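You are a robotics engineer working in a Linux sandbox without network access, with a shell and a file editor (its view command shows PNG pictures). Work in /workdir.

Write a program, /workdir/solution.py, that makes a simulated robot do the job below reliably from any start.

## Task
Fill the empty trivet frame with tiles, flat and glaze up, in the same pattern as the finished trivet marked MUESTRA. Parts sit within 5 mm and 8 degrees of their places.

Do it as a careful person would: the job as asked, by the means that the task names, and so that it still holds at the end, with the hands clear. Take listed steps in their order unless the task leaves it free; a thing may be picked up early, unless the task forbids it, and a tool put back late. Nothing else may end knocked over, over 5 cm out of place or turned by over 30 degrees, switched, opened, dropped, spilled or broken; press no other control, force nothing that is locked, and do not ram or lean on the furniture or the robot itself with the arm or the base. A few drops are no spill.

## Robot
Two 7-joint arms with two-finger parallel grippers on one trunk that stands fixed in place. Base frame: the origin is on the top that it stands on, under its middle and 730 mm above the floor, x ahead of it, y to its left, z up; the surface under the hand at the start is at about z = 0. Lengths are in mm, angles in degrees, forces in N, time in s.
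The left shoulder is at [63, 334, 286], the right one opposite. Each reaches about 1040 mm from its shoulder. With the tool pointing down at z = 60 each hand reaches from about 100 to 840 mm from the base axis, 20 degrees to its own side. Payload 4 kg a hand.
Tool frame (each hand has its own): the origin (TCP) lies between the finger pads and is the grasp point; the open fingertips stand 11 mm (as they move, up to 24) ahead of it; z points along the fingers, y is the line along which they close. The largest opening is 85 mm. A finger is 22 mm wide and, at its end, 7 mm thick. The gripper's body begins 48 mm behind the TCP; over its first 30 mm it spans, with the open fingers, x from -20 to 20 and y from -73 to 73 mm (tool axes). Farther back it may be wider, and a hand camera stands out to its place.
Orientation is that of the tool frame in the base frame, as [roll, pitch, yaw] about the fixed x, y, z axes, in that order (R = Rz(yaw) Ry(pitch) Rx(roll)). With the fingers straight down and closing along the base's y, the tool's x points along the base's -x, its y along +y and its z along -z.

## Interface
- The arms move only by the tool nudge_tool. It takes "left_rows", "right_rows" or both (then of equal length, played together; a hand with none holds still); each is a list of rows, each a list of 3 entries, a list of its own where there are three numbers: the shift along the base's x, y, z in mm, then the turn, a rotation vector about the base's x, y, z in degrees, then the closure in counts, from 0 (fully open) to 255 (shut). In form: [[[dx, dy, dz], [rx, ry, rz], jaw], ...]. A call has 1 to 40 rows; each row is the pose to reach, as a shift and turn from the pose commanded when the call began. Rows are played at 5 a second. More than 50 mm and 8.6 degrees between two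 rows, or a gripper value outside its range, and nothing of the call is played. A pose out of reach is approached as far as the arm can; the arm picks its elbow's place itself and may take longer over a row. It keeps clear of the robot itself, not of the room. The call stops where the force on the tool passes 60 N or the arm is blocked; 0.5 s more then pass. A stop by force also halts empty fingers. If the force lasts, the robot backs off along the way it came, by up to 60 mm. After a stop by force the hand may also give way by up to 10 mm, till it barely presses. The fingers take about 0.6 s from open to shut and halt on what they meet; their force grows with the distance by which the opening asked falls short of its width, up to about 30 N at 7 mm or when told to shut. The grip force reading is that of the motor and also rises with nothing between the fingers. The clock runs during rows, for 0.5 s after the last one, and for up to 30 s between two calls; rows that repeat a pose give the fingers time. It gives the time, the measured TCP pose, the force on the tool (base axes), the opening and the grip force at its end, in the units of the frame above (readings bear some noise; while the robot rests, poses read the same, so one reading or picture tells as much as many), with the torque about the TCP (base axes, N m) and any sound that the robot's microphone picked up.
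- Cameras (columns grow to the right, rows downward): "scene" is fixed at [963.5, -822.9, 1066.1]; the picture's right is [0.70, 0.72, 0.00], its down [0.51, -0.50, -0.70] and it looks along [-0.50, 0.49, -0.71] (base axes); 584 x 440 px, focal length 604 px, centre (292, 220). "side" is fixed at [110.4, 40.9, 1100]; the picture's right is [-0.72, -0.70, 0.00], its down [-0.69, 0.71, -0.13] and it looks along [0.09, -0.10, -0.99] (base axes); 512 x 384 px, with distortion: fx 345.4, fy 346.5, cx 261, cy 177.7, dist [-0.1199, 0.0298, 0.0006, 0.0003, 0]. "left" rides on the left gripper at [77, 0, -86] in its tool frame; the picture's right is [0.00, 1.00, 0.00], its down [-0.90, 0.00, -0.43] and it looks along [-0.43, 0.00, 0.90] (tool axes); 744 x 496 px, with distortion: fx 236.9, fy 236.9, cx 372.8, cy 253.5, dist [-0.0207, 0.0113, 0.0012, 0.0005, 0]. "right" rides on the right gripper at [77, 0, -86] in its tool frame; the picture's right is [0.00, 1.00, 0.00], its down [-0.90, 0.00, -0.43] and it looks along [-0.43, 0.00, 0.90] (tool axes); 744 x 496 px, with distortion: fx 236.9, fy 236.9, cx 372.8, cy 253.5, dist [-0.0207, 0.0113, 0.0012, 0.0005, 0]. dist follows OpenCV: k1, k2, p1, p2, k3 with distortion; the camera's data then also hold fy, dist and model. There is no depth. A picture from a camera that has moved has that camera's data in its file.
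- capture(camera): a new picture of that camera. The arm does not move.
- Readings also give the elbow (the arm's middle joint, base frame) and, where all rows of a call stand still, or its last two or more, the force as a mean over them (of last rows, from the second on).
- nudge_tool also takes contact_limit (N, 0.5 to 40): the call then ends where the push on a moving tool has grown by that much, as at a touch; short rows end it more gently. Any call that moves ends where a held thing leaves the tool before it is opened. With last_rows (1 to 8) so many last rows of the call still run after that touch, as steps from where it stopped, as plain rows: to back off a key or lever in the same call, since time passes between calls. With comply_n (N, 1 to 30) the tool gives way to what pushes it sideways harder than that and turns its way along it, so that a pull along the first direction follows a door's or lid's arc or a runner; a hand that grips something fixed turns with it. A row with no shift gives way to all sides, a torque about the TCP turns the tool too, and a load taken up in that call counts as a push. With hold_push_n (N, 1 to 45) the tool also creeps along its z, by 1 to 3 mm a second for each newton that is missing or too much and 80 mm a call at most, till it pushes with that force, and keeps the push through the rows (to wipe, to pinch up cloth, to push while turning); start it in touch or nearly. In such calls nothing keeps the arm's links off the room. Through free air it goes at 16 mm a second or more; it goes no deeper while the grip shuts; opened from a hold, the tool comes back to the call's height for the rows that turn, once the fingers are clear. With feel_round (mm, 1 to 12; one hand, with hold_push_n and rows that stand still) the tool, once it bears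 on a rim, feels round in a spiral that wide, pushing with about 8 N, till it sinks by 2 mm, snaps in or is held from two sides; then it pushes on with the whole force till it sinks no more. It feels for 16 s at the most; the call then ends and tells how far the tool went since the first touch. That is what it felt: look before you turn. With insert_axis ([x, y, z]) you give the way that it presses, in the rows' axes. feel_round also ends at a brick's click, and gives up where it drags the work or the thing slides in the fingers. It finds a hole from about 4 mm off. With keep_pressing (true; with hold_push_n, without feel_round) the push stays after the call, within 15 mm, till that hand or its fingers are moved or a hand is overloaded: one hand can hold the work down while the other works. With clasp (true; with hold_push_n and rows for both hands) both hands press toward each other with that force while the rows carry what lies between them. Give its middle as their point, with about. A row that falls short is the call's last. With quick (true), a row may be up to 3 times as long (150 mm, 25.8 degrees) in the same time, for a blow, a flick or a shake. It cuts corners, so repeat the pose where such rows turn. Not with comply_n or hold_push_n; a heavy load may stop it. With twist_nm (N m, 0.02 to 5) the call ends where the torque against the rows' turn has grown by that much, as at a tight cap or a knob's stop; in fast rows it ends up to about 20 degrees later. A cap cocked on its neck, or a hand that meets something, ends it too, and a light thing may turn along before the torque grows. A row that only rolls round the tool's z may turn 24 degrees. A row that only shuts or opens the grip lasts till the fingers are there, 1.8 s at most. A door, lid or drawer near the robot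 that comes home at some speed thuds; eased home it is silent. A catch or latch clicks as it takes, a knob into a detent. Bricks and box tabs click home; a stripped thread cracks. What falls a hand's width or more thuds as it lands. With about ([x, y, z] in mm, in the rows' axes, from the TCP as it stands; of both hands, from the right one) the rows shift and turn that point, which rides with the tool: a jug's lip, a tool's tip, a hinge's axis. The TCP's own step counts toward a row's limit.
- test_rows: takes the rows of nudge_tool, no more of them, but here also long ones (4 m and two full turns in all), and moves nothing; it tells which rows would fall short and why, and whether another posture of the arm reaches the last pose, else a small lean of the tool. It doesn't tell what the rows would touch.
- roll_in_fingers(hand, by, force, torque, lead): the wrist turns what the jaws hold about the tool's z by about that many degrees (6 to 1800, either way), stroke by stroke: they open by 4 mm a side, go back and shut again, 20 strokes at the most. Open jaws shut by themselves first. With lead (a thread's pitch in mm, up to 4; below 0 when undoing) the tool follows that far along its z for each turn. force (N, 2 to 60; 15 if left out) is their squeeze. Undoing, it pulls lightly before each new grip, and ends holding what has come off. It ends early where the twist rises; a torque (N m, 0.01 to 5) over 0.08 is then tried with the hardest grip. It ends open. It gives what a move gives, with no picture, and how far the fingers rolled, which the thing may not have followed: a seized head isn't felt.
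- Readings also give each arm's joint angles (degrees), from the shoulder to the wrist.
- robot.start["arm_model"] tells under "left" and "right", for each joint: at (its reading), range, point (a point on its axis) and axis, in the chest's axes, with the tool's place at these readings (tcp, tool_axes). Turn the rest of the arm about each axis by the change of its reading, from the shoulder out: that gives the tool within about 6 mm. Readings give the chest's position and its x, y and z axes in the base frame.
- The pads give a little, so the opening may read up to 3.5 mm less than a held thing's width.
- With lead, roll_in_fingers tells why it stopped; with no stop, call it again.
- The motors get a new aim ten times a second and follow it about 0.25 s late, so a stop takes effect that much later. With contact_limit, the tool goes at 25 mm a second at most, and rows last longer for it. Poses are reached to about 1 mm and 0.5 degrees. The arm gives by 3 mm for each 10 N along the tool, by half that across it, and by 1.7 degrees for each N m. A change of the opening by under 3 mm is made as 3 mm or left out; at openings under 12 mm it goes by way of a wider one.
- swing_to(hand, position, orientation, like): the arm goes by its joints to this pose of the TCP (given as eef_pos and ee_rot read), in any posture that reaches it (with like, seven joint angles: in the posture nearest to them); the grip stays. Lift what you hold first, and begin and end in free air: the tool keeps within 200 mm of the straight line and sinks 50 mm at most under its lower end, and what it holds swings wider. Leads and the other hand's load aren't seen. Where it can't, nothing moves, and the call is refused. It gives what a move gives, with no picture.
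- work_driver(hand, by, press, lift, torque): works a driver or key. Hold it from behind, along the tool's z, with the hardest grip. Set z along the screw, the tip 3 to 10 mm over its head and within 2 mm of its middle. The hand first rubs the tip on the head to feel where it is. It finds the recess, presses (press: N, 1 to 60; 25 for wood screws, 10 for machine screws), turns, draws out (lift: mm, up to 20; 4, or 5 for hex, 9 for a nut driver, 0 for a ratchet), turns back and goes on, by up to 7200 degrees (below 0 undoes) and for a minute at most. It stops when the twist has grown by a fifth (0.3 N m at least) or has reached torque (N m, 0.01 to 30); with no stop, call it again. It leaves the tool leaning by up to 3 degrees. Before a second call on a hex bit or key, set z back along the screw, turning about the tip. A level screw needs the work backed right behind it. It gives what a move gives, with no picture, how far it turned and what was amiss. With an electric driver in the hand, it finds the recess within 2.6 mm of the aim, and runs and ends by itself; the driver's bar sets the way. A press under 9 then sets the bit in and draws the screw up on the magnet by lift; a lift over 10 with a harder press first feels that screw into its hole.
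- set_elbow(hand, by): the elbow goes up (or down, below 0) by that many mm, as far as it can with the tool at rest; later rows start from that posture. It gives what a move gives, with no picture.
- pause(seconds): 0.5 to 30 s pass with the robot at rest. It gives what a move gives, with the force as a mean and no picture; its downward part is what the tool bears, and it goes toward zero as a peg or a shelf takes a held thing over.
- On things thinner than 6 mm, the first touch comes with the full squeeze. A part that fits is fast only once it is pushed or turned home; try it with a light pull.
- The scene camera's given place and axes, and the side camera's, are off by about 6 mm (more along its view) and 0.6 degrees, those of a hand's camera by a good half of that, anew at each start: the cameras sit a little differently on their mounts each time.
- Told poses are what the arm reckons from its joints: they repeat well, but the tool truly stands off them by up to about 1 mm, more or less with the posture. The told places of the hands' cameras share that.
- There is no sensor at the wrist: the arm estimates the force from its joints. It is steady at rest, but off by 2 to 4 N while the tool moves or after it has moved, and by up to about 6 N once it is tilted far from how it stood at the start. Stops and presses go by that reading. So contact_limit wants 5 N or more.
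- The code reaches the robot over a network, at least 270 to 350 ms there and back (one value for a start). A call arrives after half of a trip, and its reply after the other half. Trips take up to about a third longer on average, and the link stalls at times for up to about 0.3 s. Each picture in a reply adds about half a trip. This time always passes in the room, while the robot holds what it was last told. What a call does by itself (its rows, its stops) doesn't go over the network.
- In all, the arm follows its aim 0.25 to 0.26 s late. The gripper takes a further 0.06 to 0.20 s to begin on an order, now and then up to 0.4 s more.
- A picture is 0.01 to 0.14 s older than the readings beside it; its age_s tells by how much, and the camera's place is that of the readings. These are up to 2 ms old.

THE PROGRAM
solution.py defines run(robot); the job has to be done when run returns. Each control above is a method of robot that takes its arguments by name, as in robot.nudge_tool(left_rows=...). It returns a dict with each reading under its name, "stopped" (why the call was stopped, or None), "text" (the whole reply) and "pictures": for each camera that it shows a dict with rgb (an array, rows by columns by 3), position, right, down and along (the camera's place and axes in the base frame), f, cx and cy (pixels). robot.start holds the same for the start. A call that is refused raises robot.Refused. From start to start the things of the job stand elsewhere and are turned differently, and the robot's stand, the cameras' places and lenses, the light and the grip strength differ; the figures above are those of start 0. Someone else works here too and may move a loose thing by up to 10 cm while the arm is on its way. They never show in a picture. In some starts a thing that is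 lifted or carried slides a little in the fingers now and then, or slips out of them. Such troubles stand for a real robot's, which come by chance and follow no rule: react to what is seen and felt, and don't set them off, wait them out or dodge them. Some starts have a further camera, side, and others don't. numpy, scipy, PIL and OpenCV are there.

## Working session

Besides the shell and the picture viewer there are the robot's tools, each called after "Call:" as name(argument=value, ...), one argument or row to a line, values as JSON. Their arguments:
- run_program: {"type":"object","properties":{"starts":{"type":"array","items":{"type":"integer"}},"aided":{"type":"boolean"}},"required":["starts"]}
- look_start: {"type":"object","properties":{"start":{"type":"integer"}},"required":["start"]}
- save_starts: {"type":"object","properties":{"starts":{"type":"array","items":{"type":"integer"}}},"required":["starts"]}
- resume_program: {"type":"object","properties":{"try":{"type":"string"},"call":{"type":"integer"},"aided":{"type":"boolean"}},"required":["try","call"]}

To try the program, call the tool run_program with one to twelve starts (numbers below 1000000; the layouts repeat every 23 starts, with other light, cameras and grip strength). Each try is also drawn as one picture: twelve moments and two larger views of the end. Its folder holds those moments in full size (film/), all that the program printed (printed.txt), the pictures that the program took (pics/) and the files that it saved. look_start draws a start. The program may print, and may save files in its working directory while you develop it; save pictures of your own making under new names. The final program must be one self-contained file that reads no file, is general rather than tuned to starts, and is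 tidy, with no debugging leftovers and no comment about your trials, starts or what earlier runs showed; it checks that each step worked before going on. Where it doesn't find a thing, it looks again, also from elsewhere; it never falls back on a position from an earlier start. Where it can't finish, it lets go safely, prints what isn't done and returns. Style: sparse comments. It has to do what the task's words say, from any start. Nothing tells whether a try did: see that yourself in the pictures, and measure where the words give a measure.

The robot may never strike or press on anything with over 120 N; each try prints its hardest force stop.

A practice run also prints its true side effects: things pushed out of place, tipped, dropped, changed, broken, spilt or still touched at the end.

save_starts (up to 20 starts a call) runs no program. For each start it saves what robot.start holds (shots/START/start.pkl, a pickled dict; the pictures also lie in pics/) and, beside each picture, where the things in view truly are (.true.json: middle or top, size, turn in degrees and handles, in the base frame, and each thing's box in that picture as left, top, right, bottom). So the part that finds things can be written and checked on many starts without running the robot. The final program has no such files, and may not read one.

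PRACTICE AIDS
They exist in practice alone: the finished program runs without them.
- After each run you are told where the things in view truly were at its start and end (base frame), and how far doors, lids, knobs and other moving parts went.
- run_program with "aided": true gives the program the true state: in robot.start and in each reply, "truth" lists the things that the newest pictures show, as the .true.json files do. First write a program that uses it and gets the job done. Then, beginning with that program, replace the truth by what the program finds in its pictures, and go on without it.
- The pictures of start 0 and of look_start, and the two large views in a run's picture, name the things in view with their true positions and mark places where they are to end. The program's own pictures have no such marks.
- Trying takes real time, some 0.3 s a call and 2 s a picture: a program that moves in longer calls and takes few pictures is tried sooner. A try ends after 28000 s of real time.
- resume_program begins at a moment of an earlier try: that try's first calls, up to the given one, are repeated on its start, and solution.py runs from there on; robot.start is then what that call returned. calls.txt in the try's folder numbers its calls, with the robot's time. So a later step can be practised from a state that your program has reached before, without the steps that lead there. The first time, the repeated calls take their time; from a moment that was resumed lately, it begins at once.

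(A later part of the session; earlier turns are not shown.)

```bash
cd /workdir && cat src/2_vision.py
```

```text
# ---------------------------------------------------------------- vision

COLOURS = ("yellow", "green", "blue", "black")
TABLE_RGB = np.array([157.0, 178.0, 161.0])
CONTRAST = {"yellow": (0.2, 0.8, -1.1), "green": (-0.7, 1.2, -0.6), "blue": (-0.3, -0.75, 1.1),
            "black": (-1.0, -0.5, 0.9), "rim": (0.3, -0.9, -0.3), "cream": (0.3, 0.4, 0.3)}

Fit = namedtuple("Fit", "pose seen support cost")


def shrink(mask, size):
    return cv2.erode(mask.astype(np.uint8), np.ones((size, size), np.uint8)) > 0


def hsv(rgb):
    return cv2.split(cv2.cvtColor(cv2.GaussianBlur(rgb, (0, 0), 0.7), cv2.COLOR_RGB2HSV))


class View:
    """A hand camera's picture, balanced on the table's colour and sorted by material."""

    def __init__(self, picture, tool, opening, mount):
        self.tool, self.cam = tool, tool @ mount
        self.focal = np.array([picture["f"], picture.get("fy", picture["f"])])
        self.centre = np.array([picture["cx"], picture["cy"]])
        self.dist = np.array(picture.get("dist", np.zeros(5)), float)
        self.rgb = np.float32(picture["rgb"])
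        self.clear = self.beside_gripper(opening)
        hue, sat, val = hsv(self.rgb)
        table = self.clear & (hue > 75) & (hue < 190) & (sat > 0.06) & (sat < 0.27) & (val > 80)
        if table.sum() > 4000:
            self.rgb *= np.float32(TABLE_RGB / np.median(self.rgb[table], axis=0))
            hue, sat, val = hsv(self.rgb)
        greenish = (hue > 85) & (hue < 178)
        self.masks = {name: mask & self.clear for name, mask in {
            "yellow": (hue > 33) & (hue < 54) & (sat > 0.57) & (val > 75),
            "green": greenish & (sat > 0.31) & (val > 35),
            "blue": (hue > 205) & (hue < 250) & (sat > 0.3) & (val > 50),
            "black": (sat < 0.24) & (val < 90) & ~(greenish & (sat > 0.07)),
            "table": greenish & (sat > 0.05) & (sat <= 0.31) & (val > 60),
            "wood": (hue > 12) & (hue < 34) & (sat > 0.22) & (sat < 0.62),
        }.items()}

    def beside_gripper(self, opening):
        mask = np.ones(self.rgb.shape[:2], np.uint8)
        cuts = finger_sections(opening)
        parts = list(zip(cuts, cuts[1:])) + [[(-62, 32, 0, 40), (-70, 32, 0, 40)]]
        for side, part in itertools.product((1, -1), parts):
            self.paint(mask, self.tool @ [[x, side * y, z] for z, width, inner, outer in part
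                                          for x in (-width, width) for y in (inner, outer)], 0)
        mask[[0, -1]] = mask[:, [0, -1]] = 0
        return mask > 0

    def within(self, pose):
        """The same picture in the coordinates of the given pose."""
        view = copy.copy(self)
        view.cam, view.tool = pose.inv() @ self.cam, pose.inv() @ self.tool
        return view

    def without(self, solids):
        """The same picture with all that the solids hide masked out."""
        view, mask = copy.copy(self), self.clear.astype(np.uint8)
        for solid in solids:
            self.paint(mask, solid, 0)
        view.clear = mask > 0
        return view

    def paint(self, mask, solid, value):
        pixels = self.project(solid)
        if np.abs(pixels).max() < 2e4:
            cv2.fillConvexPoly(mask, np.int32(hull(pixels).round()), value)

    def project(self, points):
        q = (points - self.cam.p) @ self.cam.R
        depth = np.maximum(q[..., 2], 1e-3)
        x, y = np.clip(q[..., 0] / depth, -9, 9), np.clip(q[..., 1] / depth, -9, 9)
        k1, k2, p1, p2, k3 = self.dist
        r = x * x + y * y
        gain = 1 + r * (k1 + r * (k2 + r * k3))
        return np.stack([x * gain + 2 * p1 * x * y + p2 * (r + 2 * x * x),
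                         y * gain + p1 * (r + 2 * y * y) + 2 * p2 * x * y],
                        -1) * self.focal + self.centre

    def ideal(self, pixels):
        scaled = (np.asarray(pixels, float) - self.centre) / self.focal
        return cv2.undistortPoints(scaled[:, None], np.eye(3), self.dist)[:, 0]

    def on_plane(self, pixels, z):
        rays = np.c_[self.ideal(pixels), np.ones(len(pixels))] @ self.cam.R.T
        return self.cam.p + rays * (z - self.cam.p[2]) / np.minimum(rays[:, 2:], -1e-3)

    def at(self, mask, pixels):
        cols = np.clip(pixels[..., 0].round(), 0, mask.shape[1] - 1).astype(int)
        rows = np.clip(pixels[..., 1].round(), 0, mask.shape[0] - 1).astype(int)
        return mask[rows, cols]

    def sees(self, points):
        return self.at(self.clear, self.project(points))

    def shows(self, material, points):
        pixels = self.project(points)
        return self.at(self.masks[material], pixels) & self.at(self.clear, pixels)

    def find_edges(self, points, along, material, reach):
        """Seek the material's border across each point: pixels, normals, visible, found."""
        pixels = self.project(points)
        tangent = self.project(points + along * 0.5) - pixels
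        tangent /= norm(tangent)[:, None] + 1e-9
        normal = np.c_[-tangent[:, 1], tangent[:, 0]]
        steps = np.arange(-reach - 3.5, reach + 3.6, 0.5)
        line = pixels[:, None] + normal[:, None] * steps[:, None]
        profile = np.mean([cv2.remap(self.rgb, np.float32(line + tangent[:, None] * side), None,
                                     cv2.INTER_LINEAR) for side in (-1.2, 0, 1.2)], axis=0)
        slope = -gaussian_filter1d(profile @ CONTRAST[material], 1.4, axis=1, order=1)
        if material in self.masks:
            slope *= self.at(self.masks[material], line - normal[:, None] * 3)
        index = (slope * (1 - 0.3 * (steps / reach) ** 2))[:, 7:-7].argmax(1) + 7
        rows = np.arange(len(points))
        window = profile[rows[:, None], index[:, None] + np.arange(-7, 7)]

        # Unmix the colours, so that neither a dark joint nor a bare flank shifts the edge.
        inner, outer = window[:, :2].mean(1), window[:, -2:].mean(1)
        flank = np.array([60.0, 34.0, 22.0]) * (material in self.masks)
        spread = outer[:, :, None] * outer[:, None] + np.outer(flank, flank) + 150 * np.eye(3)
        weight = np.linalg.solve(spread, (inner - outer)[..., None])
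        share = ((window - outer[:, None]) @ weight)[..., 0]
        share /= share[:, :2].mean(1, keepdims=True) + 1e-9
        offset = steps[index] - 3.75 + 0.5 * np.clip(2 * share - 0.5, 0, 1).sum(1)
        edge = pixels + normal * offset[:, None]
        visible = self.at(self.clear, pixels - 4 * normal) & self.at(self.clear, pixels + 4 * normal)
        return edge, normal, visible, visible & (slope[rows, index] > 2)

    def linearise(self, points, edge, normal, pivot):
        """Edge errors in pixels and their slopes by a shift and a turn about the pivot."""
        pixels = self.project(points)
        nudged = self.project(points[:, None] + 0.01 * np.eye(3)) - pixels[:, None]
        slope = (nudged * normal[:, None]).sum(2) / 0.01
        return (((edge - pixels) * normal).sum(1),
                np.c_[slope, np.radians(np.cross(points - pivot, slope))])


def facing(view, pose, points, along):
    """Above zero where the flank under an edge is turned toward the camera."""
    sight = pose.inv() @ view.cam.p - points
    return (np.cross(along, UP) * sight).sum(1) / norm(sight)


def tile_edges(shape, colour):
    def edges(view, pose):
        sunk = GLAZE * (facing(view, pose, shape.points, shape.along) > 0)
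        return [(shape.points - sunk[:, None] * UP, shape.along, colour)]
    return edges


RIM_EDGES = edge_points(square(OUTER, RIM), 24, 0.04)
TRIANGLE_EDGES = np.concatenate([edge_points(t, 8, 0.18) for t in TRIANGLES], axis=1)
BASE_EDGES = np.concatenate([edge_points(t, 10, 0.25, [1]) for t in TRIANGLES], axis=1)


def trivet_edges(cream):
    def edges(view, pose):
        points, along = RIM_EDGES
        far = facing(view, pose, points, along) < -0.03
        return [(points[far], along[far], "rim"), (*cream, "cream")]
    return edges


def measure(edges, pose, view, reach):
    """The model's points that were found, their pixels and normals, and the visible count."""
    parts, visible = [], 0
    for points, along, material in edges(view, pose):
        if len(points):
            edge, normal, shown, found = view.find_edges(
                pose @ points, along @ pose.R.T, material, reach)
            parts.append((points[found], edge[found], normal[found]))
            visible += shown.sum()
    return [np.concatenate(column) for column in zip(*parts)] + [visible]


def fit(edges, pose, views, slack, reaches=(5, 2), prior=None):
    """Fit a pose to the edges in the views; slack is how far it may stray from the prior."""
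    prior, stiffness = prior or pose, 1 / np.square(slack, dtype=float)
    for reach in reaches:
        found = [measure(edges, pose, view, reach) for view in views]
        for scale in (reach / 2, reach / 3, reach / 5):
            error, slope = (np.concatenate(part) for part in zip(*[
                view.linearise(pose @ points, edge, normal, pose.p)
                for view, (points, edge, normal, _) in zip(views, found)]))
            weighted = slope.T / (1 + (error / scale) ** 2) / 0.4 ** 2
            stray = np.r_[pose.p - prior.p, rotvec(pose.R @ prior.R.T)]
            step = np.linalg.solve(weighted @ slope + np.diag(stiffness),
                                   weighted @ error - stiffness * stray)
            pose = pose.moved(step[:3], step[3:])
    seen = sum(part[3] for part in found)
    error = np.abs(error - slope @ step)
    misfit = np.minimum(error, 1.2) @ np.minimum(error, 1.2) + 1.44 * (seen - len(error))
    return Fit(pose, seen, (error < 0.9).sum() / max(seen, 1),
               (misfit + 0.16 * stiffness @ (stray + step) ** 2) / max(seen, 1))


def fit_trivet(view, pose, cream=BASE_EDGES, reaches=(8, 4, 2)):
    return fit(trivet_edges(cream), pose.levelled(0), [view],
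               (20, 20, 0.7, 0.2, 0.2, 10), reaches)


def find_trivets(view, table):
    """The poses of all trivets in the view, from a template of rim and triangles."""
    cell = 3.0
    steps = np.arange(-450, 451, cell)
    ground = np.dstack(np.meshgrid(steps + view.cam.p[0], steps + view.cam.p[1], [RIM]))
    usable = view.sees(ground) & (outside(table, ground) < 0)
    light = np.clip((view.at(view.rgb[..., 1], view.project(ground)) - 60) / 80, 0, 1)
    light = np.float32(np.where(usable, light, 0.5))
    patch = np.dstack(np.meshgrid(*[np.arange(-47, 48) * cell] * 2, [0.0]))
    yaws, scores = np.arange(-45, 45, 3), []
    for yaw in yaws:
        local = flat([0, 0, 0], -yaw) @ patch
        far, near = np.abs(local[..., :2]).max(2), np.abs(local[..., :2]).min(2)
        parts = [((far < INNER) & (far - near > APEX), 1.0),
                 ((far > INNER) & (far < OUTER), -1.6), ((far > OUTER) & (far < OUTER + 9), 0.6)]
        kernel = sum(part * weight / part.sum() for part, weight in parts)
        scores.append(cv2.filter2D(light, -1, np.float32(kernel)))
    score, best_yaw = np.max(scores, 0) * usable, yaws[np.argmax(scores, 0)]
    poses = []
    for _ in range(5):
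        peak = np.unravel_index(score.argmax(), score.shape)
        if score[peak] < 0.6:
            break
        start = flat(ground[peak] - UP * RIM, best_yaw[peak])
        result = fit(trivet_edges(BASE_EDGES), start, [view], (20, 20, 4, 0.6, 0.6, 10), (8, 4, 2))
        good = result.seen > 50 and result.support > 0.62
        poses += [result.pose.levelled(0)] if good else []
        score[norm(ground - ground[peak]) < (170 if good else 25)] = 0
    return poses


def read_pattern(view, trivet):
    """The colour in each slot: None where there is no tile, '?' where it is hidden."""
    pattern = []
    for slot in SLOTS:
        face = trivet @ slot.pose @ slot.shape.face
        count, colour = max((view.shows(colour, face).sum(), colour) for colour in COLOURS)
        visible = view.sees(face).sum()
        pattern.append("?" if visible < len(face) / 2 else colour if count > visible / 2 else None)
    return pattern


def blob_corners(outline):
    """The four corners of a parallelogram's outline, anticlockwise as seen."""
    points = hull(outline)
    spans = norm(points[:, None] - points)
    a, b = points[list(np.unravel_index(spans.argmax(), spans.shape))]
    side = (points - a) @ [a[1] - b[1], b[0] - a[0]]
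    return np.array([a, points[side.argmax()], b, points[side.argmin()]])


def tile_guesses(view, shape, pixels):
    """Poses, level and tilted, that put the shape's corners near the given pixels."""
    ground = view.on_plane(pixels, BOARD + THICK)
    middle = ground.mean(0)
    first = int(norm(ground[1] - ground[3]) > norm(ground[0] - ground[2]))
    yield flat(middle, bearing(ground[first] - ground[first + 2]))
    ideal = np.ascontiguousarray(view.ideal(np.roll(pixels, -first, 0)))
    for spin in cv2.solvePnPGeneric(shape.corners, ideal, np.eye(3), None,
                                    flags=cv2.SOLVEPNP_IPPE)[1]:
        if np.isfinite(spin).all():
            yield Pose(middle, view.cam.R @ cv2.Rodrigues(spin)[0])


def fit_tile(views, shape, colour, guess, reaches=(5, 3, 2)):
    """Fit a tile freely, and lay it flat where that explains the pictures as well."""
    edges = tile_edges(shape, colour)
    free = fit(edges, guess, views, (8, 8, 6, 15, 15, 10), reaches)
    top = min((THICK, BOARD + THICK, FLOOR + THICK), key=lambda z: abs(z - free.pose.p[2]))
    if free.pose.tilt < 9 and abs(top - free.pose.p[2]) < 6:
        level = fit(edges, free.pose.levelled(top), views, (8, 8, 0.01, 0.01, 0.01, 10), (4, 2))
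        if level.cost < free.cost + 0.06 or (free.pose.tilt < 3 and abs(top - free.pose.p[2]) < 2):
            return level
    return free


def calibrate(mount, sightings):
    """Refine a camera's mount from views of trivets: (view, trivet pose, cream edges)."""
    start = mount
    trivets = list({id(pose): pose for _, pose, _ in sightings}.values())
    numbers = [trivets.index(pose) for _, pose, _ in sightings]
    jitter = np.diag(np.square([0.3] * 3 + [0.12] * 3))
    stiffness = 1 / np.square([3] * 3 + [0.4] * 3 + [20, 20, 0.1, 0.02, 0.02, 10] * len(trivets))
    for _ in range(3):
        matrix, vector = np.diag(stiffness), np.zeros(len(stiffness))
        vector[:6] = -stiffness[:6] * np.r_[mount.p - start.p, rotvec(mount.R @ start.R.T)]
        for (view, _, cream), number in zip(sightings, numbers):
            view.cam, trivet, edges = view.tool @ mount, trivets[number], trivet_edges(cream)
            own = fit(edges, trivet, [view], (9, 9, 5, 1, 1, 3), (10, 5, 2))
            if own.support < 0.6 or own.seen < 50:
                continue
            points, edge, normal, _ = measure(edges, own.pose, view, 2)
            keep = np.abs(view.linearise(own.pose @ points, edge, normal, trivet.p)[0]) < 0.6
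            line = (trivet @ points[keep], edge[keep], normal[keep])
            error, by_camera = view.linearise(*line, view.cam.p)
            slope = np.zeros((len(error), len(vector)))
            slope[:, :6] = -by_camera @ np.kron(np.eye(2), view.tool.R)
            slope[:, 6 + 6 * number:12 + 6 * number] = view.linearise(*line, trivet.p)[1]
            noise = 0.4 ** 2 * np.eye(len(error)) + by_camera @ jitter @ by_camera.T
            weighted = np.linalg.solve(noise, slope).T
            matrix, vector = matrix + weighted @ slope, vector + weighted @ error
        steps = np.linalg.solve(matrix, vector).reshape(-1, 2, 3)
        mount = mount.moved(*steps[0])
        trivets = [pose.moved(*step).levelled(0) for pose, step in zip(trivets, steps[1:])]
    return mount
```

```bash
cd /workdir && cat base.py; echo ------; cat dev/t1.py; echo -----; cat tr.py; echo ------; cat grid.py; echo -----; cat solution.py | tail -120
```

```text
import numpy as np, pickle, time
from scipy.spatial.transform import Rotation as Rot
def down(phi): return Rot.from_euler('xyz',[180,0,phi],degrees=True)
class B:
    def __init__(s,robot):
        s.r=robot; s.st=dict(robot.start); s.jaw={'left':0,'right':0}; s.log=[]
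        s.cmd={h:s.pose(h) for h in s.jaw}
    def pose(s,h): return np.array(s.st[h+'_eef_pos'],float),Rot.from_euler('xyz',s.st[h+'_ee_rot'],degrees=True)
    def rows(s,h,p,R,jaw=None,step=40,hold=1):
        p0,R0=s.cmd[h]; d=np.array(p,float)-p0; rv=(R*R0.inv()).as_rotvec(degrees=True)
        n=int(max(1,np.ceil(np.linalg.norm(d)/step),np.ceil(np.linalg.norm(rv)/8)))
        j=s.jaw[h] if jaw is None else jaw
        return [[(d*min(1,k/n)).tolist(),(rv*min(1,k/n)).tolist(),j] for k in range(1,n+1+hold)]
    def go(s,h,p=None,R=None,jaw=None,step=40,hold=1,v=0,**kw):
        if jaw is not None: s.jaw[h]=jaw
        p=s.cmd[h][0] if p is None else np.array(p,float); R=s.cmd[h][1] if R is None else R
        o=s.r.nudge_tool(**{h+'_rows':s.rows(h,p,R,jaw,step,hold)},**kw); s.st.update(o)
        p1,R1=s.pose(h); s.cmd[h]=(p1,R1) if o['stopped'] else (p,R)
        print(np.round(p,1),'e',(p1-p).round(1),(R1*R.inv()).as_rotvec(degrees=True).round(1),'F',o[h+'_contact_force'][2],'op',o[h+'_opening'],o[h+'_grasp_force'],o[h+'_joint angles'] if v else '',o['stopped'] or '',o['t'])
        return o
    def cap(s,c,tag=''):
        o=s.r.capture(camera=c); s.log.append((tag,c,dict(s.st,**o))); return o
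    def save(s): pickle.dump(s.log,open('log.pkl','wb'))
------
import pickle,time,sys
exec(open('src/1_geometry.py').read()+open('src/2_vision.py').read())
sys.path.insert(0,'.'); from grid import grid
np.set_printoptions(precision=2,suppress=True,linewidth=170)
M0=Pose([77,0,-86.4],Rotation.from_euler('xyz',[-25.47,0,90],degrees=True).as_matrix())
def mk(o,h,m=M0): return View(o['pictures'][h],Pose(o[h+'_eef_pos'],Rotation.from_euler('xyz',o[h+'_ee_rot'],degrees=True).as_matrix()),o[h+'_opening'],m)
TAB=hull(np.array([[-100,-850],[750,-850],[750,600],[-100,600]]))
def seg(v):
    im=np.zeros(v.rgb.shape,np.uint8); im[v.clear]=255
    for k,c in dict(table=(170,200,170),wood=(60,90,140),yellow=(0,220,255),green=(0,140,0),blue=(255,0,0),black=(90,0,90)).items(): im[v.masks[k]]=c
    return im
def P(p): return f'{p.p} y{p.yaw:.2f} t{tipping(p.R[:,2]*np.sign(p.R[2,2]))[:2]}'
if __name__=='__main__':
    ims=[]
    for r in ('004_start0','004_start23'):
        L=pickle.load(open(f'runs/{r}/log.pkl','rb'))
        t=time.time(); vs=[mk(o,c) for _,c,o in L[:4]]; t1=time.time(); fr=find_trivets(vs[0],TAB); t2=time.time(); print([P(f) for f in fr])
        m=calibrate(M0,[(v,fr[0],TRIANGLE_EDGES) for v in vs]); print(m.p-M0.p,rotvec(m.R@M0.R.T),t1-t,t2-t1,time.time()-t2)
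        for i,(t,c,o) in enumerate(L[:28]):
            if t in('frame','after','over'):
                f=fit_trivet(mk(o,c,m),fr[0],TRIANGLE_EDGES); print(i,t,P(f.pose),f.seen,round(f.support,2),round(f.cost,3))
        ims+=[seg(mk(L[i][2],'left',m)) for i in (6,22,28)]
    L=pickle.load(open(f'runs/005_start15/log.pkl','rb'))
    for t,c,o in L[:6]:
        v=mk(o,c); ims.append(seg(v)); print([(P(f),''.join((k or '-')[0] for k in read_pattern(v,f))) for f in find_trivets(v,TAB)])
    grid(ims,'v/a.png',3,.6)
-----
import json,glob
def truth(s):
    T={}
    for f in glob.glob(f'shots/{s}/pics/*.true.json'):
        for t in json.load(open(f))['things']:
            T[(t['name'],tuple(t['centre']))]=t
    return list(T.values())
if __name__=='__main__':
  for s in range(26):
    print('==',s)
    o=[]
    for t in sorted(truth(s),key=lambda t:t['name']):
        n=t['name'].split()
        n=n[0][:3] if n[-1]=='tile' else t['name']+str(t['size'])
        o.append(f"{n} {[int(v) for v in t['centre']]} y{int(t['yaw'])}"+(f" T{t['tilt']}" if t['tilt'] else ''))
    print('; '.join(o).replace(', ',','))
------
import sys,cv2,numpy as np
def grid(fs,out,cols=2,scale=1):
    ims=[cv2.imread(f) if isinstance(f,str) else f for f in fs]
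    h=max(i.shape[0] for i in ims); w=max(i.shape[1] for i in ims)
    ims=[cv2.copyMakeBorder(i,0,h-i.shape[0],0,w-i.shape[1],0) for i in ims]
    for i,f in zip(ims,fs):
        if isinstance(f,str): cv2.putText(i,f.split('/')[-1][:-4],(5,h-8),0,0.7,(0,255,255),2)
    while len(ims)%cols: ims.append(np.zeros_like(ims[0]))
    g=np.vstack([np.hstack(ims[i:i+cols]) for i in range(0,len(ims),cols)])
    if scale!=1: g=cv2.resize(g,None,fx=scale,fy=scale,interpolation=cv2.INTER_AREA if scale<1 else cv2.INTER_CUBIC)
    cv2.imwrite(out,g)
if __name__=='__main__': grid(sys.argv[3:],'v/a.png',int(sys.argv[1]),float(sys.argv[2]))
-----
import numpy as np, pickle, time
from scipy.spatial.transform import Rotation as Rot
def down(phi): return Rot.from_euler('xyz',[180,0,phi],degrees=True)
class B:
    def __init__(s,robot):
        s.r=robot; s.st=dict(robot.start); s.jaw={'left':0,'right':0}; s.log=[]
        s.cmd={h:s.pose(h) for h in s.jaw}
    def pose(s,h): return np.array(s.st[h+'_eef_pos'],float),Rot.from_euler('xyz',s.st[h+'_ee_rot'],degrees=True)
    def rows(s,h,p,R,jaw=None,step=40,hold=1):
        p0,R0=s.cmd[h]; d=np.array(p,float)-p0; rv=(R*R0.inv()).as_rotvec(degrees=True)
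        n=int(max(1,np.ceil(np.linalg.norm(d)/step),np.ceil(np.linalg.norm(rv)/8)))
        j=s.jaw[h] if jaw is None else jaw
        return [[(d*min(1,k/n)).tolist(),(rv*min(1,k/n)).tolist(),j] for k in range(1,n+1+hold)]
    def go(s,h,p=None,R=None,jaw=None,step=40,hold=1,v=0,**kw):
        if jaw is not None: s.jaw[h]=jaw
        p=s.cmd[h][0] if p is None else np.array(p,float); R=s.cmd[h][1] if R is None else R
        o=s.r.nudge_tool(**{h+'_rows':s.rows(h,p,R,jaw,step,hold)},**kw); s.st.update(o)
        p1,R1=s.pose(h); s.cmd[h]=(p1,R1) if o['stopped'] else (p,R)
        print(np.round(p,1),'e',(p1-p).round(1),(R1*R.inv()).as_rotvec(degrees=True).round(1),'F',o[h+'_contact_force'][2],'op',o[h+'_opening'],o[h+'_grasp_force'],o[h+'_joint angles'] if v else '',o['stopped'] or '',o['t'])
        return o
    def cap(s,c,tag=''):
        o=s.r.capture(camera=c); s.log.append((tag,c,dict(s.st,**o))); return o
    def save(s): pickle.dump(s.log,open('log.pkl','wb'))
def run(robot):
    b=B(robot)
    def test(h,pts):
        p0,R0=b.cmd[h]
        o=robot.test_rows(**{h+'_rows':[[(np.array(p)-p0).tolist(),(down(f)*R0.inv()).as_rotvec(degrees=True).tolist(),150] for p,f in pts]})
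        print('T',h,pts[-1],o['text'][20:120])
    b.go('right',[400,-520,260],down(-100),v=1); b.cap('right','s')
    b.go('right',[230,-520,260],down(-20),v=1); b.cap('right','s')
    b.go('right',[300,-560,260],down(70),v=1); b.cap('right','s')
    b.go('left',[380,150,260],down(-90),v=1); b.cap('left','s')
    b.go('left',[330,130,260],down(0),v=1); b.cap('left','s')
    b.go('right',[240,-640,300],down(-60),v=1)
    b.go('left',[300,-180,260],down(0),v=1); b.cap('left','s')
    b.go('left',[240,-200,100],down(-30),v=1); b.cap('left','s')
    for park,f in (([240,-640,300],-60),([60,-690,300],-90),([380,-520,300],-30)):
        b.go('right',park,down(f),v=1)
        for f in (0,-90,80):
            for p in ([185,-297,40],[165,-290,40]):
                test('left',[([240,-200,100],f),(p,f)])
    test('left',[([150,0,100],-10),([0,0,100],-10)])
    test('left',[([150,0,300],-10),([0,0,300],-10)])
    test('left',[([150,-150,40],-10),([0,-150,40],-10)])
    test('left',[([400,330,40],-10),([200,330,40],-10)])
    test('left',[([400,330,40],-10),([900,330,40],-10)])
    test('right',[([400,-630,40],-10),([60,-700,40],-60),([60,-450,40],-60)])
    b.cap('scene');b.cap('side')
    b.save()
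```

View /workdir/start0/pics/000_scene.png

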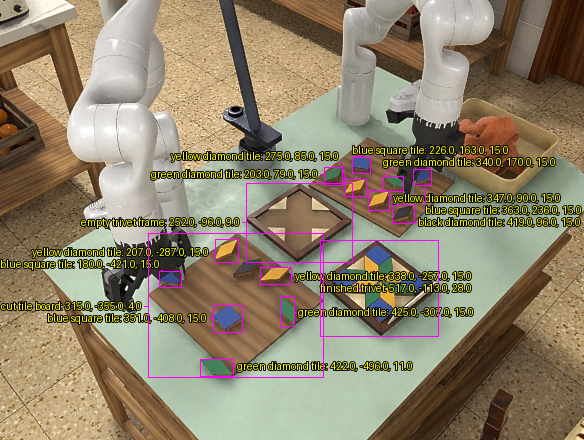

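```bash
cd /workdir && python3 tr.py | cut -c1-900 | head -48; ls runs/004_start0 runs/004_start0/pics | head -70
```

```text
== 0
bla [419,96,15] y-93; blu [226,163,15] y124; blu [363,236,15] y71; blu [180,-421,15] y32; blu [351,-408,15] y-6; cut tile board[260.0,280.0,8.0] [315,-355,4] y-90; empty trivet frame[182.0,182.0,17.0] [252,-96,9] y-92; finished trivet[182.0,188.0,56.0] [517,-113,28] y-93; gre [203,79,15] y-86; gre [425,-307,15] y-22; gre [340,170,15] y-171; gre [422,-496,11] y-164 T20; yel [338,-257,15] y75; yel [347,90,15] y-90; yel [207,-287,15] y-83; yel [275,85,15] y-92
== 1
bla [439,29,15] y-98; blu [241,151,15] y-88; blu [454,206,15] y-111; blu [84,-454,7] y-2; blu [445,-530,15] y99; cut tile board[260.0,280.0,8.0] [315,-405,4] y-90; empty trivet frame[182.0,182.0,17.0] [270,-148,9] y-90; finished trivet[182.0,188.0,56.0] [484,-158,28] y-90; gre [223,34,15] y-91; gre [458,-338,14] y-138 T16; gre [362,125,15] y102; gre [427,-444,15] y-13; yel [351,-337,15] y-89; yel [367,31,15] y-96; yel [234,-463,15] y144; yel [295,32,15] y-98
== 2
bla [423,-3,15] y-97; blu [243,161,15] y97; blu [402,85,15] y84; blu [253,-570,15] y14; blu [368,-498,15] y-42; empty trivet frame[182.0,182.0,17.0] [258,-195,9] y-103; finished trivet[182.0,188.0,56.0] [484,-212,28] y-92; gre [224,19,15] y-163; gre [423,-387,15] y-99; gre [330,142,15] y71; gre [442,-566,15] y-171; star tile board[260.0,280.0,8.0] [315,65,4] y-90; yel [351,-387,15] y-89; yel [351,-3,15] y-95; yel [176,-589,14] y-131 T16; yel [460,168,14] y-145 T14
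== 3
bla [423,-3,15] y-97; blu [215,132,15] y-133; blu [450,121,15] y-90; blu [83,-504,7] y-68; blu [421,-556,15] y-46; empty trivet frame[182.0,182.0,17.0] [288,-199,9] y-85; finished trivet[182.0,188.0,56.0] [499,-180,28] y-91; gre [186,15,15] y2; gre [429,-445,15] y70; gre [304,136,15] y-159; gre [320,-578,15] y179; star tile board[260.0,280.0,8.0] [315,65,4] y-90; yel [349,-459,15] y-83; yel [351,-3,15] y-95; yel [240,-479,15] y-22; yel [267,-9,15] y69
== 4
bla [280,-470,15] y-79; blu [244,157,15] y91; blu [423,139,15] y-63; blu [215,-470,15] y42; blu [418,-566,15] y74; cut tile board[260.0,280.0,8.0] [334,-524,4] y-73; empty trivet frame[182.0,182.0,17.0] [281,-248,9] y-89; finished trivet[182.0,188.0,56.0] [492,-176,28] y-92; gre [207,-3,15] y-90; gre [446,-378,13] y16 T10; gre [336,147,15] y-34; gre [328,-576,15] y9; yel [348,-449,15] y-72; yel [351,-3,15] y-95; yel [149,-577,7] y88; yel [292,-44,15] y85
== 5
bla [423,47,15] y-97; blu [256,165,15] y-161; blu [428,130,15] y-34; blu [223,-443,15] y-33; blu [405,-481,15] y-91; empty trivet frame[182.0,182.0,17.0] [276,-136,9] y-95; finished trivet[182.0,188.0,56.0] [520,-132,28] y-84; gre [192,29,15] y17; gre [434,-383,15] y123; gre [329,157,15] y-116; gre [335,-532,15] y-76; star tile board[260.0,280.0,8.0] [315,115,4] y-90; yel [338,-341,15] y-88; yel [351,47,15] y-95; yel [215,-543,15] y8; yel [279,47,15] y-97
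== 6
bla [275,-182,15] y-96; bla [430,187,15] y-98; blu [239,359,15] y1; blu [424,343,15] y149; blu [164,-274,13] y-37 T13; blu [380,-384,14] y24 T15; empty trivet frame[182.0,182.0,17.0] [282,-5,9] y-90; finished trivet[182.0,188.0,56.0] [504,12,28] y-92; gre [217,155,15] y97; gre [377,-174,15] y-60; gre [330,289,15] y17; gre [288,-289,15] y-170; yel [433,-278,15] y-33; yel [358,188,15] y-96; yel [170,-388,13] y-169 T28; yel [286,190,15] y-98
== 7
bla [279,-387,15] y-96; bla [423,-3,15] y-97; blu [254,107,15] y-43; blu [437,102,15] y-15; blu [122,-477,7] y150; blu [334,-591,14] y-142 T14; cut tile board[260.0,280.0,8.0] [315,-455,4] y-90; empty trivet frame[182.0,182.0,17.0] [231,-190,9] y-80; gre [170,14,13] y98 T29; gre [432,-333,15] y178; gre [363,159,15] y78; gre [304,-464,15] y8; yel [351,-387,15] y-89; yel [351,-3,15] y-95; yel [190,-572,15] y142; yel [248,15,15] y21
== 8
bla [286,-448,15] y-93; bla [423,-53,15] y-97; blu [249,90,15] y-30; blu [392,109,15] y-140; blu [97,-563,7] y-161; blu [442,-467,15] y-177; cut tile board[260.0,280.0,8.0] [327,-514,4] y-86; empty trivet frame[182.0,182.0,17.0] [238,-251,9] y-93; gre [172,-81,14] y-30 T14; gre [402,-638,15] y-83; gre [321,103,15] y-100; gre [354,-425,15] y80; yel [436,-385,15] y-146; yel [351,-53,15] y-95; yel [211,-497,15] y0; yel [283,-30,15] y-76
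== 9
bla [423,-53,15] y-97; bla [279,-437,15] y-96; blu [217,85,15] y111; blu [463,49,13] y172 T16; blu [220,-634,15] y62; blu [455,-641,13] y90 T19; cut tile board[260.0,280.0,8.0] [315,-505,4] y-90; empty trivet frame[182.0,182.0,17.0] [276,-252,9] y-84; gre [195,-81,15] y-113; gre [439,-499,15] y-177; gre [294,113,15] y68; gre [316,-597,15] y99; yel [423,-401,15] y-175; yel [375,89,15] y-1; yel [59,-528,7] y-44; yel [279,-53,15] y-97
== 10
bla [423,-53,15] y-97; blu [236,98,15] y1; blu [449,65,15] y-75; blu [142,-569,11] y97 T12; blu [433,-602,15] y-117; cut tile board[260.0,280.0,8.0] [306,-498,4] y-91; empty trivet frame[182.0,182.0,17.0] [231,-244,9] y100; gre [198,-82,15] y7; gre [451,-422,14] y-1 T12; gre [343,57,15] y119; gre [303,-596,15] y37; star tile board[260.0,280.0,8.0] [315,15,4] y-90; yel [421,-543,15] y-1; yel [351,-53,15] y-95; yel [196,-470,15] y-89; yel [279,-53,15] y-97
== 11
bla [423,-53,15] y-97; blu [244,109,15] y168; blu [382,35,15] y23; blu [121,-536,7] y86; blu [408,-559,15] y-95; cut tile board[260.0,280.0,8.0] [323,-499,4] y-97; empty trivet frame[182.0,182.0,17.0] [286,-226,9] y-90; finished trivet[182.0,188.0,56.0] [507,-222,28] y-90; gre [209,-35,15] y-123; gre [301,-528,15] y-140; gre [308,75,15] y-102; gre [447,-635,15] y136; yel [409,-462,15] y-135; yel [343,-49,15] y-75; yel [229,-448,15] y-99; yel [279,-53,15] y-97
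== 12
bla [423,-3,15] y-97; blu [235,86,15] y-41; blu [397,173,15] y-60; blu [170,-558,14] y53 T15; blu [451,-507,15] y-90; cut tile board[260.0,280.0,8.0] [323,-467,4] y-95; empty trivet frame[182.0,182.0,17.0] [280,-195,9] y-90; finished trivet[182.0,188.0,56.0] [508,-197,28] y-102; gre [186,-33,15] y9; gre [462,-412,15] y121; gre [316,153,15] y-64; gre [269,-579,15] y-24; yel [376,-405,15] y-56; yel [351,-3,15] y-95; yel [235,-406,15] y87; yel [287,-40,15] y95
== 13
bla [423,47,15] y-97; blu [254,136,15] y-164; blu [441,153,15] y141; blu [260,-424,15] y-162; blu [444,-520,15] y-162; empty trivet frame[182.0,182.0,17.0] [225,-132,9] y-1; finished trivet[182.0,188.0,56.0] [484,-138,28] y-80; gre [166,46,13] y3 T10; gre [365,-423,15] y16; gre [425,230,15] y-176; gre [326,-513,15] y-51; star tile board[260.0,280.0,8.0] [315,115,4] y-90; yel [380,-335,15] y-101; yel [336,181,15] y-119; yel [222,-539,13] y-91 T11; yel [333,67,15] y-122
== 14
bla [430,-10,15] y-97; blu [258,141,15] y97; blu [433,155,15] y-111; blu [132,-432,7] y102; blu [440,-532,15] y-135; cut tile board[260.0,280.0,8.0] [315,-455,4] y-90; empty trivet frame[182.0,182.0,17.0] [273,-210,9] y-94; finished trivet[182.0,188.0,56.0] [520,-188,28] y-84; gre [191,4,15] y-25; gre [447,-394,15] y77; gre [379,62,15] y177; gre [353,-596,13] y-125 T12; yel [351,-387,15] y-89; yel [358,-10,15] y-95; yel [212,-493,15] y-56; yel [286,-10,15] y-96
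== 15
bla [437,-50,15] y-96; bla [279,-437,15] y-96; blu [239,125,15] y-79; blu [379,53,15] y131; blu [206,-586,15] y36; blu [383,-519,15] y-133; cut tile board[260.0,280.0,8.0] [315,-505,4] y-90; empty trivet frame[182.0,182.0,17.0] [230,-244,9] y-98; gre [217,-20,15] y-113; gre [466,-637,13] y144 T12; gre [449,131,15] y-176; gre [428,-390,15] y-100; yel [279,-571,15] y78; yel [368,-95,15] y-95; yel [207,-437,15] y-83; yel [293,-52,15] y-96
== 16
bla [423,-3,15] y-97; blu [237,136,15] y12; blu [452,130,15] y125; blu [161,-512,12] y-78 T12; blu [422,-478,15] y43; cut tile board[260.0,280.0,8.0] [315,-455,4] y-90; empty trivet frame[182.0,182.0,17.0] [266,-191,9] y173; finished trivet[182.0,188.0,56.0] [516,-194,28] y-104; gre [164,-16,13] y157 T11; gre [423,-399,15] y150; gre [341,111,15] y114; gre [301,-561,15] y3; yel [462,-580,14] y-9 T11; yel [351,-3,15] y-95; yel [207,-387,15] y-83; yel [279,-3,15] y-97
== 17
bla [423,-53,15] y-97; blu [217,136,15] y95; blu [463,101,13] y-76 T15; blu [113,-583,7] y-113; blu [322,-568,15] y-165; cut tile board[260.0,280.0,8.0] [313,-502,4] y-92; empty trivet frame[182.0,182.0,17.0] [277,-261,9] y-90; gre [312,41,15] y-98; gre [459,-430,14] y132 T17; gre [360,128,15] y-11; gre [387,-638,14] y-10 T33; star tile board[260.0,280.0,8.0] [315,15,4] y-90; yel [409,-549,15] y-135; yel [351,-53,15] y-95; yel [230,-587,15] y-63; yel [237,-100,15] y83
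== 18
bla [279,-437,15] y-96; bla [416,-56,15] y-96; blu [215,60,15] y-86; blu [394,29,15] y-37; blu [86,-481,7] y22; blu [272,-644,13] y35 T13; cut tile board[260.0,280.0,8.0] [315,-505,4] y-90; empty trivet frame[182.0,182.0,17.0] [270,-255,9] y-89; gre [303,26,15] y-1; gre [464,-436,12] y72 T22; gre [322,101,15] y11; gre [360,-628,15] y-172; yel [351,-437,15] y-89; yel [344,-57,15] y-94; yel [207,-437,15] y-83; yel [258,-52,15] y136
== 19
bla [440,97,15] y-99; blu [263,183,15] y-160; blu [460,256,15] y-143; blu [248,-455,15] y-177; blu [294,-375,15] y92; empty trivet frame[182.0,182.0,17.0] [227,-86,9] y83; finished trivet[182.0,188.0,56.0] [493,-83,28] y-88; gre [224,103,15] y-92; gre [437,-319,15] y25; gre [386,237,15] y-103; gre [360,-484,15] y-73 T13; star tile board[260.0,280.0,8.0] [334,168,4] y-92; yel [363,-282,15] y-94; yel [368,99,15] y-96; yel [169,-364,13] y-171 T10; yel [296,101,15] y-98
== 20
bla [423,197,15] y-97; blu [246,408,13] y-133 T11; blu [428,278,15] y-180; blu [252,-276,15] y-98; blu [460,-337,14] y153 T15; cut tile board[260.0,280.0,8.0] [315,-255,4] y-90; empty trivet frame[182.0,182.0,17.0] [268,-12,9] y87; finished trivet[182.0,188.0,56.0] [475,21,28] y-90; gre [165,181,12] y-69 T21; gre [346,-274,15] y-24; gre [315,315,15] y-88; gre [320,-393,13] y-125 T13; yel [351,-187,15] y-89; yel [351,197,15] y-95; yel [207,-166,15] y113; yel [279,197,15] y-97
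== 21
bla [423,-53,15] y-97; blu [223,117,15] y-129; blu [420,89,15] y-59; blu [253,-534,15] y-60; blu [411,-554,15] y-87; cut tile board[260.0,280.0,8.0] [318,-507,4] y-88; empty trivet frame[182.0,182.0,17.0] [280,-237,9] y-92; gre [221,-72,15] y88; gre [390,-449,15] y-63; gre [330,100,15] y162; gre [304,-601,15] y175; star tile board[260.0,280.0,8.0] [315,15,4] y-90; yel [420,-642,13] y-110 T11; yel [351,-53,15] y-95; yel [79,-561,7] y-123; yel [279,-53,15] y-97
== 22
bla [423,-9,15] y-98; blu [225,113,15] y-87; blu [212,7,15] y-74; blu [195,-447,15] y-179; blu [462,-499,14] y-123 T14; empty trivet frame[182.0,182.0,17.0] [244,-197,9] y10; finished trivet[182.0,188.0,56.0] [489,-207,28] y-93; gre [303,75,15] y-173; gre [427,-582,15] y35; gre [303,158,15] y-24; gre [443,-413,15] y-173; star tile board[260.0,280.0,8.0] [316,61,4] y-91; yel [337,-574,15] y-98; yel [351,-8,15] y-96; yel [214,-595,13] y70 T11; yel [285,-30,15] y-103
== 23
bla [419,96,15] y-93; blu [226,163,15] y124; blu [363,236,15] y71; blu [180,-421,15] y32; blu [351,-408,15] y-6; cut tile board[260.0,280.0,8.0] [315,-355,4] y-90; empty trivet frame[182.0,182.0,17.0] [252,-96,9] y-92; finished trivet[182.0,188.0,56.0] [517,-113,28] y-93; gre [203,79,15] y-86; gre [425,-307,15] y-22; gre [340,170,15] y-171; gre [422,-496,11] y-164 T20; yel [338,-257,15] y75; yel [347,90,15] y-90; yel [207,-287,15] y-83; yel [275,85,15] y-92
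runs/004_start0:
calls.txt
film
film.png
log.pkl
pics
printed.txt
solution.py

runs/004_start0/pics:
000_left.json
000_left.png
000_right.json
000_right.png
000_scene.json
000_scene.png
000_side.json
000_side.png
053_left.json
053_left.png
057_left.json
057_left.png
061_left.json
061_left.png
065_left.json
065_left.png
067_left.json
067_left.png
070_left.json
070_left.png
072_left.json
072_left.png
075_left.json
075_left.png
079_left.json
079_left.png
081_left.json
081_left.png
084_left.json
084_left.png
086_left.json
086_left.png
088_left.json
088_left.png
091_left.json
091_left.png
093_left.json
093_left.png
096_left.json
096_left.png
099_left.json
099_left.png
102_left.json
102_left.png
104_left.json
104_left.png
106_left.json
106_left.png
109_left.json
109_left.png
111_left.json
111_left.png
113_left.json
113_left.png
116_left.json
116_left.png
119_left.json
119_left.png
121_left.json
121_left.png
```

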